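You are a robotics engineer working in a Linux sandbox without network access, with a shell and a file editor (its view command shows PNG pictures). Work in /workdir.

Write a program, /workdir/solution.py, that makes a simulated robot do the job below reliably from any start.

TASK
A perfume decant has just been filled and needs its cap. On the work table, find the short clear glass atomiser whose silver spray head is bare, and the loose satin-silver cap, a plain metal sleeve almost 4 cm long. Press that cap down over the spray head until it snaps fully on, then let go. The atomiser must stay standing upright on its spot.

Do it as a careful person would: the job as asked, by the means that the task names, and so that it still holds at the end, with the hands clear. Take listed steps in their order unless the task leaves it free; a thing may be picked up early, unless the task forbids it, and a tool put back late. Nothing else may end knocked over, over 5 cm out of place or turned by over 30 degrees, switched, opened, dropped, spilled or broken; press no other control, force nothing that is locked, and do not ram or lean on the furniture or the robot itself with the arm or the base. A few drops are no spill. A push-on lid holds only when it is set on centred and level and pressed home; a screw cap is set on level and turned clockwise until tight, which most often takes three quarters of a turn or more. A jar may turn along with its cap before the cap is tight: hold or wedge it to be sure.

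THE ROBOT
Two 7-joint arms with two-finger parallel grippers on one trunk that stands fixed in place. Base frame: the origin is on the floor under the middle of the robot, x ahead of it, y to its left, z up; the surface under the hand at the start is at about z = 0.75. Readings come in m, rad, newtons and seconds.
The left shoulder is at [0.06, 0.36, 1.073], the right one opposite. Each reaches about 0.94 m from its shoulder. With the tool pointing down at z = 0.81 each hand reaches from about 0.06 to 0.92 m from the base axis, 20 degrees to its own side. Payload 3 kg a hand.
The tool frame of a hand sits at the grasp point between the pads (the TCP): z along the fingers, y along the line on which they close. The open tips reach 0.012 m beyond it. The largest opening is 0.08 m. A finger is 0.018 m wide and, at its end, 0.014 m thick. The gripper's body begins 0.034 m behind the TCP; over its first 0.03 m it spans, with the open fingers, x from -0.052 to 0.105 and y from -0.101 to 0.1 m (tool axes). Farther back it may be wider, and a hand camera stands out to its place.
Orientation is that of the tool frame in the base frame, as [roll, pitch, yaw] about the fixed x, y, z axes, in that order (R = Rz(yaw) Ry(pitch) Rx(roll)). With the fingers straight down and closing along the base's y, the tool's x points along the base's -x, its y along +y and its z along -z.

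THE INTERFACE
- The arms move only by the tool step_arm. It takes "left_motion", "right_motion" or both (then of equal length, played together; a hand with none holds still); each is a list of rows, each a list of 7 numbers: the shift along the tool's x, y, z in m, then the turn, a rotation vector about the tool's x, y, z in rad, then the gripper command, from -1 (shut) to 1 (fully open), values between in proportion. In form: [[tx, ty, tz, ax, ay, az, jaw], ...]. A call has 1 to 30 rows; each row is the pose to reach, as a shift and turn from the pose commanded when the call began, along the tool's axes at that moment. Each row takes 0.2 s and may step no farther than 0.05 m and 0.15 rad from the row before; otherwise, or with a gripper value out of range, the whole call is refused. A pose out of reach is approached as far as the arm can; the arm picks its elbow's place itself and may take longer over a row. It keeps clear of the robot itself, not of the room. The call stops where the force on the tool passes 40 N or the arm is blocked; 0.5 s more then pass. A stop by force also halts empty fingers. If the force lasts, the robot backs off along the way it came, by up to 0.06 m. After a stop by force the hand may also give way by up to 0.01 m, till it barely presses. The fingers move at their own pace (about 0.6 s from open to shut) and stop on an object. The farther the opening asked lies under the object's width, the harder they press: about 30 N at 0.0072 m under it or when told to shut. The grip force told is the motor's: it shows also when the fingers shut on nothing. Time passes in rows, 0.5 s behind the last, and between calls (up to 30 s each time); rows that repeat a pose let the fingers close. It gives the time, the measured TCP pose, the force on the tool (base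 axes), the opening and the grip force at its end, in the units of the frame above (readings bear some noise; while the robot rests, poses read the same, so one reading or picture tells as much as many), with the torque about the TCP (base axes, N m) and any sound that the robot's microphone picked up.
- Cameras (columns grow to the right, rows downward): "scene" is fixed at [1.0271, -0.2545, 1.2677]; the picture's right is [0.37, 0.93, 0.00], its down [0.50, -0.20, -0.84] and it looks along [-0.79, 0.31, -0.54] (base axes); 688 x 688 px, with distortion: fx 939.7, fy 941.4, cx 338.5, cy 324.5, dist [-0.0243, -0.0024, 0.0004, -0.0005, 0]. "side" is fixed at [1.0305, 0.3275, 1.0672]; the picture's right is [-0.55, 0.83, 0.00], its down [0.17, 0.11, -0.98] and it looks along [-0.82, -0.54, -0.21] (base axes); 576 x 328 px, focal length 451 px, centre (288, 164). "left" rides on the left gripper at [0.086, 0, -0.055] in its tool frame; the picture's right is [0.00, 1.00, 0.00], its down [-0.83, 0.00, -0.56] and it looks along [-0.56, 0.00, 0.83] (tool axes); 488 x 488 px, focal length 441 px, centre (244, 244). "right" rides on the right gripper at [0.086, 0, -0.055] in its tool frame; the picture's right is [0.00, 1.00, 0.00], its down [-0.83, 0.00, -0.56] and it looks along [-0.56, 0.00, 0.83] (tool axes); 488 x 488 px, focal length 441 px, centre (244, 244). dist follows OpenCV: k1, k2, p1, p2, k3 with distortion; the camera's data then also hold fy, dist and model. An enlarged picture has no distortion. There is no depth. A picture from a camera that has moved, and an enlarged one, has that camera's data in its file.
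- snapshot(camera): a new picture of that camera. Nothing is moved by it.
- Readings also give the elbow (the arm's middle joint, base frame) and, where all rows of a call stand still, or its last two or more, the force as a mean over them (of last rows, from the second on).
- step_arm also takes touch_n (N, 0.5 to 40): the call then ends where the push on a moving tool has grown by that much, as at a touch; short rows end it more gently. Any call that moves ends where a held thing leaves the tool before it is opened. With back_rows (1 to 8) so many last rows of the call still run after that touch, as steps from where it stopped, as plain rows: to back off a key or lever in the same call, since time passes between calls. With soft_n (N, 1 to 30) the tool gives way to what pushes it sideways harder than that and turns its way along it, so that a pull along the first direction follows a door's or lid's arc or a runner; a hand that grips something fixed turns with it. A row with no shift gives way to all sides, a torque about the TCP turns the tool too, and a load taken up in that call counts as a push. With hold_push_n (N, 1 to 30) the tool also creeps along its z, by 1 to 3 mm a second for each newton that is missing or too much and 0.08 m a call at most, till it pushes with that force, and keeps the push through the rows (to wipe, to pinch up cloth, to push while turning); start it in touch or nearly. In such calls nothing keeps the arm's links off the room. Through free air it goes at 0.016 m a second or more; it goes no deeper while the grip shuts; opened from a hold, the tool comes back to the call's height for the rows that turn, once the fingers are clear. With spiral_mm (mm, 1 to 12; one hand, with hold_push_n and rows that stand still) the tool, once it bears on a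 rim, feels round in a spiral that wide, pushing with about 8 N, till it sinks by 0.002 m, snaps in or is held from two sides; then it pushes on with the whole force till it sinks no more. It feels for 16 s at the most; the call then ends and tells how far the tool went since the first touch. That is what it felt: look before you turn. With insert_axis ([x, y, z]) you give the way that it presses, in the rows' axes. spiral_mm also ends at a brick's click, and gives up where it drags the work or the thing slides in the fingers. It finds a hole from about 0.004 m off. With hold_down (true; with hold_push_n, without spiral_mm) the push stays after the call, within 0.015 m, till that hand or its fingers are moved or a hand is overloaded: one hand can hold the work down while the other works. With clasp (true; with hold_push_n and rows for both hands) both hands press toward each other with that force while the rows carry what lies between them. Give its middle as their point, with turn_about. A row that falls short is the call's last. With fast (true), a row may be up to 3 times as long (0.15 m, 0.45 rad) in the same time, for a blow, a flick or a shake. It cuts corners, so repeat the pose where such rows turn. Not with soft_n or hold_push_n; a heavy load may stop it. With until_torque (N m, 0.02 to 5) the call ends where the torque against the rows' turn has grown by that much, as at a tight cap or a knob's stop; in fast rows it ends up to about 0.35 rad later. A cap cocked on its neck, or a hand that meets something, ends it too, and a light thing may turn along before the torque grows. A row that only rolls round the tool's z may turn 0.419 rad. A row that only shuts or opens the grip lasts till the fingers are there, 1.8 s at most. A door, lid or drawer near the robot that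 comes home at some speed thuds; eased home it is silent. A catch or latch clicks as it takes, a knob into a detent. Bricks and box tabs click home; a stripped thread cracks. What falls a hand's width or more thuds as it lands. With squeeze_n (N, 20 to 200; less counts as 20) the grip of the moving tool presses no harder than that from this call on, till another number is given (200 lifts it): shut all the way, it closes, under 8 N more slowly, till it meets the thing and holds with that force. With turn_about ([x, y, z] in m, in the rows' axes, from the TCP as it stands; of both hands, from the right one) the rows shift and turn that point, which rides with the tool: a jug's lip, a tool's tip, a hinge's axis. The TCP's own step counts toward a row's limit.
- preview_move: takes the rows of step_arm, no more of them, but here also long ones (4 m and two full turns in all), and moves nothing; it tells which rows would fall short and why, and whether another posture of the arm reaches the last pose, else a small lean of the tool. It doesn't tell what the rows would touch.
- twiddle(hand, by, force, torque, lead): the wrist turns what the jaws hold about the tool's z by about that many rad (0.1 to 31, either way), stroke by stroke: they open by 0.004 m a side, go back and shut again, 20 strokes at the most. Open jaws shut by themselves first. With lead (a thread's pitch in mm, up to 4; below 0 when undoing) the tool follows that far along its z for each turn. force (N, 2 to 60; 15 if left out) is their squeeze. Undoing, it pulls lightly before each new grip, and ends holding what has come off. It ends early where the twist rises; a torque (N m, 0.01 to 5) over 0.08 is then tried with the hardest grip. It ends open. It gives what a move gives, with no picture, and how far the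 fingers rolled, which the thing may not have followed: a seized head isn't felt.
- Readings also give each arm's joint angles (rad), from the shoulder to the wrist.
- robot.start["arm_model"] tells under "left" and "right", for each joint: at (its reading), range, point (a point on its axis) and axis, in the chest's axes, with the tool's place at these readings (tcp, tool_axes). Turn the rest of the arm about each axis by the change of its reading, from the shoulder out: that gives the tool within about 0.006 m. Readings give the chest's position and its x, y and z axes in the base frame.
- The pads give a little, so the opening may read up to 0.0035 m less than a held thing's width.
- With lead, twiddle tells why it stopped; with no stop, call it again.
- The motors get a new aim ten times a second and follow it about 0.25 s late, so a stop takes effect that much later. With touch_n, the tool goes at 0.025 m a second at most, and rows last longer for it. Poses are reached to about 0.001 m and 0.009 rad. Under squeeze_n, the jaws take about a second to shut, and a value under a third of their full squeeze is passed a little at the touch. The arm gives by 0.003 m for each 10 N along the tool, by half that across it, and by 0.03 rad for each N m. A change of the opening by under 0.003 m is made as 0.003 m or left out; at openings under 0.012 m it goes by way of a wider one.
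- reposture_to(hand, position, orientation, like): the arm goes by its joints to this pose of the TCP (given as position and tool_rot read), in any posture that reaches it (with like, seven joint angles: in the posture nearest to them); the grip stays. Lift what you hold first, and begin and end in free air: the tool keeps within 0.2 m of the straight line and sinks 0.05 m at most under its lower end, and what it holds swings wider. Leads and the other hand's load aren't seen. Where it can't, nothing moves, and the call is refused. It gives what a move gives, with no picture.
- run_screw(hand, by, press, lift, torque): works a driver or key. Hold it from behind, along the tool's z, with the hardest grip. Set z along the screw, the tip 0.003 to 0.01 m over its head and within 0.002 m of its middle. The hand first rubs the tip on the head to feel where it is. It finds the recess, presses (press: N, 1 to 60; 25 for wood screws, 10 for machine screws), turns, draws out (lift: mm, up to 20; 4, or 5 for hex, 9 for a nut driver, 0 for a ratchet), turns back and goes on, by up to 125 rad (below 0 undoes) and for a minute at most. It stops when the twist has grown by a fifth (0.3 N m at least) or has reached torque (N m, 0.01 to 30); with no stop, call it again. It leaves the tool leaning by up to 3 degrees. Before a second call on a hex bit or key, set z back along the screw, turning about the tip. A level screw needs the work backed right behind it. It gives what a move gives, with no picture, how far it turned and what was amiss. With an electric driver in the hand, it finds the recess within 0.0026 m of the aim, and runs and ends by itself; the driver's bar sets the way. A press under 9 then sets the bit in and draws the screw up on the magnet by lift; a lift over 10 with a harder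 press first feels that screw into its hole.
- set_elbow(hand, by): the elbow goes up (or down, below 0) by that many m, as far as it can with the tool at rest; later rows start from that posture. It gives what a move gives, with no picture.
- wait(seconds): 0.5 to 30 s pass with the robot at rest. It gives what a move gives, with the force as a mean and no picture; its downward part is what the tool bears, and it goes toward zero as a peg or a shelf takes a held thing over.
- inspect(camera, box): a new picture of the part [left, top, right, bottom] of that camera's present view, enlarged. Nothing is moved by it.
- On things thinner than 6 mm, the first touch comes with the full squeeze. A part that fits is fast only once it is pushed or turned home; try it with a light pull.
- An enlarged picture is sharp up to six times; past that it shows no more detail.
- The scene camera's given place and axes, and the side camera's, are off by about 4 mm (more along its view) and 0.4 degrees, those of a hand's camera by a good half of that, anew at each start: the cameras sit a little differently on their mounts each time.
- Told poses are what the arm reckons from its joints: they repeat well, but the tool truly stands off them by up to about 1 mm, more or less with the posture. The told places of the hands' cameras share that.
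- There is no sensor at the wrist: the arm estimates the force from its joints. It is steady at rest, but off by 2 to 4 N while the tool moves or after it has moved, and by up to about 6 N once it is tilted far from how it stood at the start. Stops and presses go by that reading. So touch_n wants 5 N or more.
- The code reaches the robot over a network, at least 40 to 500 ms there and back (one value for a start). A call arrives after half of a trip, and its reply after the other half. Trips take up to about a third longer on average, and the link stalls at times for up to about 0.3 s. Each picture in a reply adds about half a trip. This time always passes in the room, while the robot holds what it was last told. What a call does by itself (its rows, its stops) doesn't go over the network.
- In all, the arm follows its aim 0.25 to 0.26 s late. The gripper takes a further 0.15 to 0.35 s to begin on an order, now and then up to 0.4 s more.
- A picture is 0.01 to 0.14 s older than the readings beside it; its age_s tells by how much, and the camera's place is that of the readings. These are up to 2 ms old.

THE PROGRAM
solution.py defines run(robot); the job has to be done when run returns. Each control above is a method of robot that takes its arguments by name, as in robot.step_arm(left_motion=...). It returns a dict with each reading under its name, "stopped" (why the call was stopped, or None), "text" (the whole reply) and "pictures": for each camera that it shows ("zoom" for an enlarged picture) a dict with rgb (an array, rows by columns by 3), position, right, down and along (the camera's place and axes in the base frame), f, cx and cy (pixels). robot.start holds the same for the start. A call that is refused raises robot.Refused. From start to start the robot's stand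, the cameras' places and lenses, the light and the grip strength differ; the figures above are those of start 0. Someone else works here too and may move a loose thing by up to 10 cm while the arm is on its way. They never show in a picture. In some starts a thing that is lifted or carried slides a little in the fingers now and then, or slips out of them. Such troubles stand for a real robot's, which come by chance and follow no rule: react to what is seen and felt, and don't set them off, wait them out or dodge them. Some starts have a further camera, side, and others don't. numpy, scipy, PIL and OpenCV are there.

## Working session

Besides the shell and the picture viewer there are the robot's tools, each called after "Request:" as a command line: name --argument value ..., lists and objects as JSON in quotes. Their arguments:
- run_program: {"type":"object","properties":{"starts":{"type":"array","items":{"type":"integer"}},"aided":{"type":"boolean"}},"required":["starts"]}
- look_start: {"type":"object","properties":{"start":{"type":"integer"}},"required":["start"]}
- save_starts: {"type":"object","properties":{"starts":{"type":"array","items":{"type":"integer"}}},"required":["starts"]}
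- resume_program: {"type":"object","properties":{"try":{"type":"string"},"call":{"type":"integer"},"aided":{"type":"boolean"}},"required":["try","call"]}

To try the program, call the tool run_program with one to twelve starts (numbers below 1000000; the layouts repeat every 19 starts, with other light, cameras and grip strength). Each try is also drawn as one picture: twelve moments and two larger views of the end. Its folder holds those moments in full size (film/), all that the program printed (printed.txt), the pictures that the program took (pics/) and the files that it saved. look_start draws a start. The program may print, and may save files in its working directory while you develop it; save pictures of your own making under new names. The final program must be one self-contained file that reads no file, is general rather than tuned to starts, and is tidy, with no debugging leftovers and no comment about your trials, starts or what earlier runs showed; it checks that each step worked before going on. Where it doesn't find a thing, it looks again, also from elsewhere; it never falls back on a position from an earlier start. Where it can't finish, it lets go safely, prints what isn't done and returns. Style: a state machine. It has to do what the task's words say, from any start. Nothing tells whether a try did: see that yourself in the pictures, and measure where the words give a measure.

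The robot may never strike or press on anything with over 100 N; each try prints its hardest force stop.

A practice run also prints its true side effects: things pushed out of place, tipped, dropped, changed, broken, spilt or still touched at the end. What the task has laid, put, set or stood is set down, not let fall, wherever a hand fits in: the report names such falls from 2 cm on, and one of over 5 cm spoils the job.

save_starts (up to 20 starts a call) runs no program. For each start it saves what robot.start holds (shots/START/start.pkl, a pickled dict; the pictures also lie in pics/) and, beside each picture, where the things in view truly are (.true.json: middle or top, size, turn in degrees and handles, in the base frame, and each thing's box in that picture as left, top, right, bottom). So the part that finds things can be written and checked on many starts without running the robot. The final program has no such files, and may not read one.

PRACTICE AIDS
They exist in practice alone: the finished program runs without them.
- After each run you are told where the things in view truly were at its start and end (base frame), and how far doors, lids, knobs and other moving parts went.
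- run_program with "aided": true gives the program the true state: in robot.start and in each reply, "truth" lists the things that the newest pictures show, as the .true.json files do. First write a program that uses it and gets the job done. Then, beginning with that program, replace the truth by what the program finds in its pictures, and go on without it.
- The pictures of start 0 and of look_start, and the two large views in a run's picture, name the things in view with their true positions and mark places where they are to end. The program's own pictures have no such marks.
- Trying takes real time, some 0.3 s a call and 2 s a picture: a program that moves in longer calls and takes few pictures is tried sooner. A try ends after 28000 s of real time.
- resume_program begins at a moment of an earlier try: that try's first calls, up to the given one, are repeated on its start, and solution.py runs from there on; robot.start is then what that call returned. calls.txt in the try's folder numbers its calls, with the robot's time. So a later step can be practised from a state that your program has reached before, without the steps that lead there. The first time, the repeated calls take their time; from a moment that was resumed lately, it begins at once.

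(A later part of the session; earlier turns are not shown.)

```bash
cd /workdir; cat dev/main.py
```

```text
"""Press the loose metal cap onto the bare perfume atomiser.

The sides of both parts mirror the table, but their flat tops show as clean discs. A disc of
known size in an enlarged picture from a hand's camera gives its place in space, so the same
measurement finds the parts, calibrates the camera, follows the cap in the fingers and checks
how deep it sits at the end.
"""
from collections import Counter, namedtuple

import cv2
import numpy as np
from scipy import ndimage, optimize, signal
from scipy.spatial.transform import Rotation

# The parts, in metres.
TABLE_Z = 0.75
CAP_LENGTH = 0.036
CAP_WIDTH = 0.017
CAP_DISC = 0.00769          # radius of the cap's flat top
ATOMISER_HEIGHT = 0.072
BUTTON_DISC = 0.0042        # radius of the spray button's flat top
COLLAR_DEPTH = 0.0138       # from the button's top down to the collar's upper edge
BEAD_DEPTH = 0.023          # how far the cap's rim gets below the button's top before the snap
SEAT_DEPTH = 0.0242         # and after it

# The robot, in metres and newtons.
FULL_OPENING = 0.08
WORK_OPENING = 0.048
FINGERTIP = 0.012           # beyond the TCP
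PALM = 0.034                # behind the TCP
REACH = 0.775               # level distance from the shoulder, with the tool pointing down
SAFE_Z = 0.97
TOUCH_FORCE = 5.0
MOST_PUSH = 32.0

HOVER = 0.02                # gap under the cap's rim at which the button is still in full view
VANTAGES = [(0.42, 0.0, 1.02), (0.46, -0.12, 1.0), (0.46, 0.12, 1.0), (0.30, 0.0, 1.05),
            (0.36, -0.22, 1.05), (0.36, 0.22, 1.05)]
UP = np.array([0.0, 0.0, 1.0])

Disc = namedtuple("Disc", "centre normal share view")


class Unfinished(Exception):
    """The job can't be carried on; the message tells why."""


# ---------------------------------------------------------------- geometry

def unit(vectors):
    return vectors / np.linalg.norm(vectors, axis=-1, keepdims=True)


def level(vector):
    return vector * [1.0, 1.0, 0.0]


def level_gap(a, b):
    return float(np.linalg.norm(level(a - b)))


def turn(rotvec):
    return Rotation.from_rotvec(rotvec).as_matrix()


def pointing_down(yaw=0.0, pitch=0.0):
    """Tool axes with the fingers down; a pitch below zero swings them forward."""
    return Rotation.from_euler("yz", [pitch, yaw]).as_matrix() @ np.diag([-1.0, 1.0, -1.0])


def plane_axes(normal):
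    first = unit(np.cross(np.eye(3)[np.argmin(np.abs(normal))], normal))
    return first, np.cross(normal, first)


def lean(axis):
    return float(np.arccos(np.clip(axis @ UP, -1.0, 1.0)))


# ---------------------------------------------------------------- vision

class View:
    """A picture from a hand's camera, with the camera's pose corrected for its mount."""

    def __init__(self, picture, mount):
        axes = np.column_stack([picture["right"], picture["down"], picture["along"]])
        self.told_origin = np.array(picture["position"], float)
        self.told_axes = Rotation.from_matrix(axes).as_matrix()
        self.origin = self.told_origin + self.told_axes @ mount[:3]
        self.axes = self.told_axes @ turn(mount[3:])
        self.rgb = np.asarray(picture["rgb"], np.float32)
        self.size = np.array(self.rgb.shape[1::-1])
        self.focal = float(picture["f"])
        self.middle = np.array([picture["cx"], picture["cy"]], float) - 0.5

    def local(self, points):
        return (points - self.origin) @ self.axes

    def pixels(self, points):
        local = self.local(points)
        return self.middle + self.focal * local[..., :2] / np.maximum(local[..., 2:], 1e-3)

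    def rays(self, pixels):
        flat = (pixels - self.middle) / self.focal
        return unit(np.concatenate([flat, np.ones_like(flat[..., :1])], -1) @ self.axes.T)

    def shows(self, pixels, margin=0):
        return np.all((pixels >= margin) & (pixels <= self.size - 1 - margin), axis=-1)

    def pixels_per_metre(self, point):
        return self.focal / np.linalg.norm(point - self.origin)

    def sample(self, pixels, blur=0.0):
        rgb = cv2.GaussianBlur(self.rgb, (0, 0), blur) if blur > 0.3 else self.rgb
        return cv2.remap(rgb, pixels.astype(np.float32), None, cv2.INTER_CUBIC,
                         borderMode=cv2.BORDER_REPLICATE)


def flatten(view, middle, normal, half, cell):
    """Lay the picture onto a plane: the grid's points, their colours and which are in view."""
    steps = np.arange(-half, half + cell / 2, cell)
    first, second = plane_axes(normal)
    grid = middle + steps[:, None, None] * first + steps[None, :, None] * second
    pixels = view.pixels(grid)
    colours = view.sample(pixels, 0.4 * cell * view.pixels_per_metre(middle))
    return grid, colours, view.shows(pixels, 2)


def find_circles(view, middle, normal, half, radii, most):
    """Plain patches with a round edge in a plane, best first, as (score, centre, radius)."""
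    cell = min(radii) / 6
    grid, colours, seen = flatten(view, middle, normal, half, cell)
    colours = cv2.GaussianBlur(colours, (0, 0), 0.8)
    slope = np.gradient(colours, axis=0) + 1j * np.gradient(colours, axis=1)
    # Squaring doubles the edge's angle, so that light on dark counts like dark on light.
    edges = (slope ** 2).sum(-1) / ((np.abs(slope) ** 2).sum(-1) + 36.0) * seen
    scores = []
    for cells in np.asarray(radii) / cell:
        steps = np.arange(-int(cells) - 4, int(cells) + 5)
        spokes = steps[:, None] + 1j * steps[None, :]
        ring = np.exp(-0.5 * ((np.abs(spokes) - cells) / 0.6) ** 2)
        core = np.abs(spokes) < cells - 2.5
        roundness = signal.fftconvolve(edges, ring * np.exp(-2j * np.angle(spokes)), "same").real
        clutter = signal.fftconvolve(np.abs(edges), core, "same")
        scores.append(roundness / ring.sum() - 0.5 * clutter / core.sum())
    score, which = np.max(scores, 0), np.argmax(scores, 0)
    peaks = np.argwhere((score == ndimage.maximum_filter(score, 9)) & (score > 0.15))
    found = [(score[i, j], grid[i, j], radii[which[i, j]]) for i, j in peaks]
    return sorted(found, key=lambda circle: -circle[0])[:most]


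def outline(view, centre, normal, radius, count=120):
    angles = np.linspace(0, 2 * np.pi, count, endpoint=False)[:, None]
    first, second = plane_axes(normal)
    return view.pixels(centre + radius * (np.cos(angles) * first + np.sin(angles) * second))


def edge_pixels(view, ring, band, innermost):
    """Edge points within band pixels of a closed outline: the innermost ones, or the nearest."""
    along = unit(np.roll(ring, -1, 0) - np.roll(ring, 1, 0))
    out = along[:, ::-1] * [1, -1]
    out *= np.sign(((ring - ring.mean(0)) * out).sum())
    steps = np.arange(-band - 3, band + 3.1, 0.5)
    lines = ring[:, None] + steps[None, :, None] * out[:, None]
    strips = np.mean([view.sample(lines + k * along[:, None]) for k in range(-2, 3)], 0)
    slopes = np.linalg.norm(ndimage.gaussian_filter1d(strips, 2.0, axis=1, order=1), axis=-1)
    floor = max(4 * np.percentile(slopes, 30), 1.0)
    found = []
    for line, slope, direction in zip(lines, slopes, out):
        peaks = 6 + signal.find_peaks(slope[6:-6], height=max(floor, 0.15 * slope.max()))[0]
        if len(peaks) and view.shows(line[[0, -1]]).all():
            k = peaks[0] if innermost else peaks[np.argmin(np.abs(steps[peaks]))]
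            before, peak, after = slope[k - 1:k + 2]
            between = 0.25 * (before - after) / min(before - 2 * peak + after, -1e-6)
            found.append(line[k] + between * direction)
    return np.reshape(found, (-1, 2))


def misses(view, pixels, centre, normal, radius):
    """How far each pixel lies outside a circle's outline, in pixels."""
    rays = view.rays(pixels)
    facing = rays @ normal
    distance = (centre - view.origin) @ normal / facing
    spokes = view.origin + distance[:, None] * rays - centre
    out = unit(spokes)
    stretch = np.linalg.norm(out - np.outer((out * rays).sum(1) / facing, normal), axis=1)
    return (np.linalg.norm(spokes, axis=1) - radius) * view.focal / (distance * stretch)


def fit_disc(view, centre, normal, radius, may_lean):
    """Fit a disc of known radius to the edges near a first guess."""
    size = radius * view.pixels_per_metre(centre)

    def pose(x):
        return centre + 1e-3 * x[:3], (turn([*(0.02 * x[3:]), 0.0]) @ normal if may_lean else normal)

    def cost(x, pixels):
        return np.r_[misses(view, pixels, *pose(x), radius), 0.05 * x[3:]]

    x = np.zeros(5)
    for band, innermost, scale in ((0.2 * size, True, 2.0), (0.1 * size, True, 1.0),
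                                   (4.0, False, 0.7), (3.0, False, 0.7)):
        ring = outline(view, *pose(x), radius)
        pixels = edge_pixels(view, ring, band, innermost)
        if len(pixels) < 30:
            return None
        x = optimize.least_squares(cost, x, loss="cauchy", f_scale=scale, args=(pixels,)).x
    close = np.abs(misses(view, pixels, *pose(x), radius)) < np.clip(size / 50, 0.7, 1.5)
    return Disc(*pose(x), close.sum() / len(ring), view)


def find_disc(view, guess, radius, slack, normals=(UP,), may_lean=False):
    """The disc of this radius within slack of the guess, or None."""
    radii = radius * np.geomspace(0.87, 1.2, 9)
    circles = [(*circle, normal) for normal in normals
               for circle in find_circles(view, guess, normal, slack + 1.4 * radius, radii, 3)]
    best = None
    for _, spot, seen_radius, normal in sorted(circles, key=lambda circle: -circle[0])[:6]:
        centre = view.origin + (spot - view.origin) * radius / seen_radius
        disc = fit_disc(view, centre, normal, radius, may_lean)
        if disc and np.linalg.norm(disc.centre - guess) < 2 * slack:
            if disc.share > (best.share if best else 0.65):
                best = disc
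        if best and best.share > 0.85:
            break
    return best


def fit_mount(discs):
    """The camera's shift and turn on its mount from sightings of one disc that stood still.

    Gives the mount, the disc's place and the largest disagreement between the sightings.
    """
    def places(mount):
        return np.array([d.view.told_origin + d.view.told_axes
                         @ (mount[:3] + turn(mount[3:]) @ d.view.local(d.centre)) for d in discs])

    def cost(mount):
        weights = np.array([[1 / np.linalg.norm(d.view.local(d.centre)) ** 2] for d in discs])
        middle = (weights ** 2 * places(mount)).sum(0) / (weights ** 2).sum()
        return np.r_[((places(mount) - middle) * weights * 150).ravel(),
                     mount[:3] / 0.0025, mount[3:] / 0.004]

    mount = optimize.least_squares(cost, np.zeros(6), x_scale=1e-3).x
    seen = places(mount)
    return mount, seen[-1], np.linalg.norm(seen - seen.mean(0), axis=1).max()


# ---------------------------------------------------------------- one arm

class Hand:
    """One arm with its gripper and camera, commanded in the base frame."""

    def __init__(self, robot, side):
        self.robot, self.side = robot, side
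        self.reading = robot.start
        self.aim, self.aim_axes = self.position, self.axes
        self.opening = self.width
        self.mount, self.calibrated = np.zeros(6), False
        self.shoulder = (np.array(robot.start["arm_model"][side]["point"][0])
                         + robot.start["chest position"])
        self.lens = dict(robot.start["pictures"][side])
        self.lens["position"] = (self.lens["position"] - self.position) @ self.axes
        for axis in ("right", "down", "along"):
            self.lens[axis] = self.lens[axis] @ self.axes

    @property
    def position(self):
        return np.array(self.reading[f"{self.side}_position"])

    @property
    def axes(self):
        return Rotation.from_euler("xyz", self.reading[f"{self.side}_tool_rot"]).as_matrix()

    @property
    def width(self):
        return self.reading[f"{self.side}_gripper_width"]

    @property
    def push(self):
        """The upward force on the tool."""
        return self.reading.get(f"{self.side}_mean force", self.reading[f"{self.side}_ft_force"])[2]

    @property
    def heard_snap(self):
        return any(line.startswith("heard") and ("snap" in line or "click" in line)
                   for line in self.reading["text"].splitlines())

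    def reaches(self, point):
        return level_gap(point, self.shoulder) < REACH

    def move(self, position=None, axes=None, opening=None, pace=0.03, rest=1, **options):
        """Go straight to a pose at pace metres a row; tells whether the way was free."""
        position = self.aim if position is None else np.asarray(position, float)
        axes = self.aim_axes if axes is None else axes
        if opening is not None:
            self.opening = opening
        jaw = float(np.clip(2 * self.opening / FULL_OPENING - 1, -1, 1))
        while True:
            shift = (position - self.aim) @ self.aim_axes
            swing = Rotation.from_matrix(self.aim_axes.T @ axes).as_rotvec()
            count = int(np.ceil(max(np.linalg.norm(shift) / pace, np.linalg.norm(swing) / 0.12, 1)))
            shares = np.arange(1, min(count, 30 - rest) + 1) / count
            rows = [[*map(float, share * shift), *map(float, share * swing), jaw] for share in shares]
            rows += rows[-1:] * rest
            self.reading = self.robot.step_arm(**{f"{self.side}_motion": rows}, **options)
            if self.reading["stopped"]:
                self.give_way(shift)
                return False
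            self.aim = self.aim + self.aim_axes @ (shares[-1] * shift)
            self.aim_axes = self.aim_axes @ turn(shares[-1] * swing)
            if shares[-1] == 1:
                return True

    def give_way(self, shift):
        """Follow where a stop has left the commanded pose."""
        if "row's line" in self.reading["text"] and np.linalg.norm(shift) > 1e-5:
            way = unit(self.aim_axes @ shift)
            self.aim = self.aim + way * (way @ (self.position - self.aim))
        else:
            self.aim = self.position
        self.aim_axes = self.axes

    def nudge(self, shift, **options):
        return self.move(self.aim + shift, **options)

    def travel(self, position, axes, height):
        """Rise to at least this height, cross over and come down; tells whether the way was free."""
        top = max(height, position[2])
        if self.aim[2] < top - 0.002 and not self.nudge((top - self.aim[2]) * UP, rest=0):
            return False
        return self.move(level(position) + top * UP, axes) and (top == position[2] or self.move(position))

    def camera_at(self, position, axes):
        """The camera as it would stand with the tool at this pose."""
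        picture = dict(self.lens, position=position + axes @ self.lens["position"])
        picture.update({axis: axes @ self.lens[axis] for axis in ("right", "down", "along")})
        return View(picture, self.mount)

    def look(self):
        return View(self.robot.snapshot(camera=self.side)["pictures"][self.side], self.mount)

    def look_closely(self, point, half):
        """An enlarged picture of what lies within half metres of the point."""
        camera = self.camera_at(self.position, self.axes)
        reach = int(np.clip(half * camera.focal / camera.local(point)[2], 40, camera.size.min() / 2))
        u, v = (int(c) for c in np.clip(camera.pixels(point), reach, camera.size - reach))
        reply = self.robot.inspect(camera=self.side, box=[u - reach, v - reach, u + reach, v + reach])
        return View(reply["pictures"]["zoom"], self.mount)

    def measure(self, guess, radius, slack=0.006, **options):
        return find_disc(self.look_closely(guess, radius + slack), guess, radius, slack, **options)

    def search(self, radius, height):
        """The place of a level disc of this radius at about this height anywhere in view, or None."""
        view = self.look()
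        middle = level(view.origin + 0.24 * unit(level(view.axes[:, 2]))) + height * UP
        for score, spot, _ in find_circles(view, middle, UP, 0.3, radius * np.array([0.94, 1.05, 1.16]), 4):
            disc = self.measure(spot, radius, slack=0.015) if score > 0.4 else None
            if disc and abs(disc.centre[2] - height) < 0.018:
                return disc.centre
        return None


# ---------------------------------------------------------------- the job

class Capping:
    """The state machine: each state does one step, checks it and returns the next state."""

    def __init__(self, robot):
        self.hands = [Hand(robot, "right"), Hand(robot, "left")]
        self.hand = self.hands[0]
        self.button = None          # middle of the spray button's top
        self.cap = None             # middle of the cap's top, while it stands on the table
        self.grasp = None           # the cap's top and axis in the tool's frame, while it is held
        self.snapped = False
        self.visits = Counter()

    def run(self):
        state = self.survey
        while state is not None:
            self.visits[state.__name__] += 1
            if self.visits[state.__name__] > 8:
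                raise Unfinished(f"the step '{state.__name__}' keeps failing")
            state = state()

    # ------------------------------------------------------------ helpers

    def park(self, hand):
        spot = np.array([hand.shoulder[0] + 0.34, hand.shoulder[1], 1.05])
        if np.linalg.norm(hand.aim - spot) > 0.01:
            hand.travel(spot, pointing_down(), SAFE_Z)

    def take_over(self, hand):
        self.park(next(other for other in self.hands if other is not hand))
        self.hand = hand

    def vantages(self):
        """Move the working hand from one outlook to the next."""
        for vantage in np.array(VANTAGES):
            if self.hand.reaches(vantage) and self.hand.travel(vantage, pointing_down(), SAFE_Z):
                yield vantage

    def view_from(self, point, offset, axes, height):
        """Bring the hand to where the point lies at this offset in the tool's frame."""
        return self.hand.travel(point - axes @ offset, axes, height)

    def holding(self):
        return abs(self.hand.width - CAP_WIDTH) < 0.004 and self.hand.opening == 0

    def held_cap(self):
        """Measure the cap in the fingers: the middle of its rim and its axis, or None."""
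        hand = self.hand
        if not self.holding():
            return None
        top, axis = hand.position + hand.axes @ self.grasp[0], hand.axes @ self.grasp[1]
        leans = [turn(angle * hand.axes[:, 1]) @ axis for angle in (0, -0.12, 0.12, -0.24, 0.24)]
        disc = (hand.measure(top, CAP_DISC, 0.004, normals=leans[:1], may_lean=True)
                or hand.measure(top, CAP_DISC, 0.012, normals=leans, may_lean=True))
        if disc is None:
            return None
        self.grasp = (disc.centre - hand.position) @ hand.axes, disc.normal @ hand.axes
        return disc.centre - CAP_LENGTH * disc.normal, disc.normal

    def clear_height(self):
        """The TCP's height at which the held cap passes well over the atomiser."""
        return self.button[2] + HOVER + 0.008 + CAP_LENGTH + self.grasp[0][2]

    def grip_plan(self):
        """Tool axes, and where the cap's top is to lie in them, that keep clear of the atomiser."""
        def room(yaw):
            x, y, _ = (self.button - self.cap) @ pointing_down(yaw)
            palm = max(-0.052 - x, x - 0.105, abs(y) - 0.101) - 0.012
            fingers = max(abs(x) - 0.009, abs(y) - WORK_OPENING / 2 - 0.025) - 0.018
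            return palm, fingers

        yaws = sorted(np.arange(-1.5, 1.51, 0.15), key=abs)
        yaw = max(yaws, key=lambda yaw: (min(room(yaw)[1], 0.0), room(yaw)[0] > 0))
        if room(yaw)[1] < 0:
            raise Unfinished("the cap stands too close to the atomiser to be taken")
        axes = pointing_down(yaw)
        deepest = 0.008 if room(yaw)[0] > 0 else self.cap[2] + PALM - self.button[2] - 0.003
        camera = self.hand.camera_at(self.cap, axes)
        for depth in np.arange(deepest, -0.008, -0.0005):
            offset = np.array([0.001, 0.0, -depth])
            if camera.shows(outline(camera, self.cap + axes @ offset, UP, CAP_DISC), 4).all():
                break
        return axes, offset

    def steer(self, target, tolerance, tries):
        """Shift the held cap's rim over the target; gives the rim as last seen, or None."""
        for attempt in range(tries + 1):
            held = self.held_cap()
            if held is None:
                return None
            error = level(target - held[0])
            if np.linalg.norm(error) < tolerance or attempt == tries:
                return held[0]
            self.hand.nudge(error if attempt == 0 else 0.7 * error, pace=0.002)

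    def press_home(self, rest_push):
        """Push down in short steps until the snap, the force limit or a slip, then ease off."""
        hand = self.hand
        start, aim = hand.position, hand.aim
        for _ in range(18):
            drift = level(hand.position - start)
            free = hand.nudge(-0.0015 * UP - 0.5 * drift, pace=0.0005, rest=2)
            if self.snapped:
                break
            self.snapped = hand.heard_snap
            if not free or hand.push - rest_push > MOST_PUSH or start[2] - hand.position[2] > 0.004:
                break
        hand.move(level(aim) + hand.position[2] * UP, pace=0.002)

    def let_go(self):
        """Open the fingers slowly and lift them off the cap."""
        hand = self.hand
        for opening in (CAP_WIDTH + 0.004, CAP_WIDTH + 0.012):
            hand.move(opening=opening)
        self.grasp = None
        hand.nudge(0.035 * UP, pace=0.01)

    # ------------------------------------------------------------ states

    def survey(self):
        """Find both parts from above and choose the arm that reaches them best."""
        self.take_over(self.hand)
        self.button = self.cap = None
        for _ in self.vantages():
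            if self.button is None:
                self.button = self.hand.search(BUTTON_DISC, TABLE_Z + ATOMISER_HEIGHT)
            if self.cap is None:
                self.cap = self.hand.search(CAP_DISC, TABLE_Z + CAP_LENGTH)
            if self.button is not None and self.cap is not None:
                break
        else:
            raise Unfinished(f"the {'atomiser' if self.button is None else 'cap'} can't be found")
        self.take_over(min(self.hands, key=lambda hand: max(level_gap(part, hand.shoulder)
                                                            for part in (self.button, self.cap))))
        return self.grip if self.hand.calibrated else self.calibrate

    def calibrate(self):
        """Look at the button from several sides, for its place and for the camera's on its mount."""
        hand = self.hand
        hand.move(opening=WORK_OPENING, rest=0)
        discs = []
        for offset, yaw, pitch in (((-0.07, 0.0, 0.15), 0.0, 0.0), ((-0.025, 0.025, 0.05), 0.6, 0.0),
                                   ((0.01, 0.0, 0.07), 0.0, -0.3), ((-0.025, -0.025, 0.05), -0.6, 0.0),
                                   ((0.0, 0.0, 0.05), 0.0, 0.0)):
            self.view_from(self.button, offset, pointing_down(yaw, pitch), 0.0 if discs else SAFE_Z)
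            disc = hand.measure(self.button, BUTTON_DISC, 0.008 if discs else 0.015)
            if disc is None or abs(disc.centre[2] - TABLE_Z - ATOMISER_HEIGHT) > 0.018:
                return self.survey
            discs.append(disc)
            self.button = disc.centre
        mount, button, spread = fit_mount(discs)
        if spread > 0.0012:
            return self.calibrate
        hand.mount, hand.calibrated, self.button = mount, True, button
        return self.grip

    def grip(self):
        """Come down over the cap, looking on the way, and shut the fingers on it."""
        hand = self.hand
        axes, offset = self.grip_plan()
        hand.move(opening=WORK_OPENING, rest=0)
        height = self.button[2] + 0.04
        for gap, slack in ((0.075, 0.015), (0.03, 0.006), (0.0, 0.005)):
            position = self.cap - axes @ offset + gap * UP
            free = hand.travel(position, axes, height) if gap > 0.05 else hand.move(
                position, pace=0.03 if gap else 0.005, touch_n=2 * TOUCH_FORCE)
            disc = hand.measure(self.cap, CAP_DISC, slack) if free else None
            if disc is None:
                return self.survey
            self.cap = disc.centre
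        off_centre = (self.cap - hand.position) @ hand.axes - offset
        if np.linalg.norm(off_centre) > 0.0007:
            hand.nudge(hand.axes @ off_centre, pace=0.002)
        hand.move(opening=0, rest=0)
        self.grasp = offset, UP @ axes
        if self.held_cap() is None:
            self.let_go()
            return self.survey
        return self.carry

    def carry(self):
        """Lift the cap and bring it over the atomiser."""
        hand = self.hand
        hand.move(level(hand.aim) + max(self.clear_height(), hand.aim[2]) * UP, pace=0.02)
        if self.held_cap() is None:
            return self.regain
        axes = pointing_down()
        hand.move(level(self.button - axes @ self.grasp[0]) + self.clear_height() * UP, axes, pace=0.02)
        return self.align

    def align(self):
        """Hold the cap upright just over the button, measuring both from the same place."""
        hand = self.hand
        for _ in range(5):
            held = self.held_cap()
            if held is None:
                return self.regain
            rim, axis = held
            if lean(axis) > 0.015:
                upright = turn(unit(np.cross(axis, UP)) * lean(axis))
                hand.move(rim + upright @ (hand.aim - rim), upright @ hand.aim_axes)
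                continue
            if rim[2] - self.button[2] < HOVER - 0.002:
                hand.nudge((self.button[2] + HOVER - rim[2]) * UP, pace=0.01)
                continue
            disc = hand.measure(self.button, BUTTON_DISC, 0.007)
            if disc is None:
                return self.seek_atomiser
            self.button = disc.centre
            error = self.button + HOVER * UP - rim
            if np.linalg.norm(error) < 0.0015:
                hand.nudge(level(error), pace=0.002)
                return self.lower
            hand.nudge(error, pace=0.005)
        return self.align

    def seek_atomiser(self):
        """The atomiser has left its place: find it again with the cap in hand."""
        for _ in self.vantages():
            button = self.hand.search(BUTTON_DISC, self.button[2])
            if button is not None:
                self.button = button
                return self.carry
        raise Unfinished("the atomiser can't be found")

    def lower(self):
        """Slide the cap over the button and the collar until it rests on the snap bead."""
        hand = self.hand
        waiting_z = self.button[2] - COLLAR_DEPTH + 0.002
        free = hand.nudge((waiting_z - self.button[2] - HOVER) * UP, pace=0.002, touch_n=TOUCH_FORCE)
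        if not free:
            hand.nudge(0.03 * UP, pace=0.005)
            return self.align
        for shift in 0.0005 * np.array([[0, 0, 0], [1, 0, 0], [-1, 0, 0], [0, 1, 0], [0, -1, 0]]):
            rim = self.steer(self.button + shift, 0.0002, 4)
            if rim is None:
                return self.regain
            self.rest_push = hand.push
            free = hand.nudge((self.button[2] - SEAT_DEPTH - 0.004 - rim[2]) * UP,
                              pace=0.001, touch_n=TOUCH_FORCE)
            self.snapped = hand.heard_snap
            held = self.held_cap()
            if held is None:
                return self.regain
            depth = self.button[2] - held[0][2]
            if depth > SEAT_DEPTH + 0.002:
                return self.carry
            if depth > BEAD_DEPTH - 0.002:
                return self.press
            hand.nudge((waiting_z - held[0][2]) * UP, pace=0.002)
        hand.nudge(-0.002 * UP, pace=0.001, touch_n=TOUCH_FORCE)
        self.let_go()
        return self.check

    def press(self):
        """Press the held cap past the bead and let go."""
        self.press_home(self.rest_push)
        self.let_go()
        return self.check

    def check(self):
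        """Measure the cap on the atomiser: it has to be level and as low as a seated cap."""
        hand = self.hand
        seat = self.button + (CAP_LENGTH - SEAT_DEPTH) * UP
        self.view_from(seat, (0.0, 0.0, 0.05), pointing_down(), 0.0)
        disc = hand.measure(seat, CAP_DISC, 0.014, may_lean=True)
        if disc is None:
            return self.survey
        proud = disc.centre[2] - seat[2]
        self.button = level(disc.centre) + self.button[2] * UP
        if lean(disc.normal) < 0.05 and proud < (0.0009 if self.snapped else 0.0004):
            return self.finish
        self.cap = disc.centre
        return self.press_on_top

    def press_on_top(self):
        """Press the cap home with the shut fingertips, which can't slip along it."""
        hand = self.hand
        self.snapped = False
        hand.move(opening=0.0, rest=0)
        hand.move(self.cap + (FINGERTIP + 0.005) * UP, pointing_down(), pace=0.01)
        rest_push = hand.push
        if not hand.nudge(-0.01 * UP, pace=0.001, touch_n=TOUCH_FORCE):
            self.press_home(rest_push)
        hand.nudge(0.02 * UP, pace=0.004)
        hand.move(opening=WORK_OPENING, rest=0)
        return self.check

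    def regain(self):
        """The cap has left the fingers: look for it again."""
        self.let_go()
        return self.survey

    def finish(self):
        self.hand.nudge(max(SAFE_Z - self.hand.aim[2], 0.0) * UP)
        print("The cap is snapped on and the atomiser stands upright.")
        return None


def run(robot):
    job = Capping(robot)
    try:
        job.run()
    except (Unfinished, robot.Refused) as trouble:
        print(f"The cap is not on the atomiser: {trouble}.")
```

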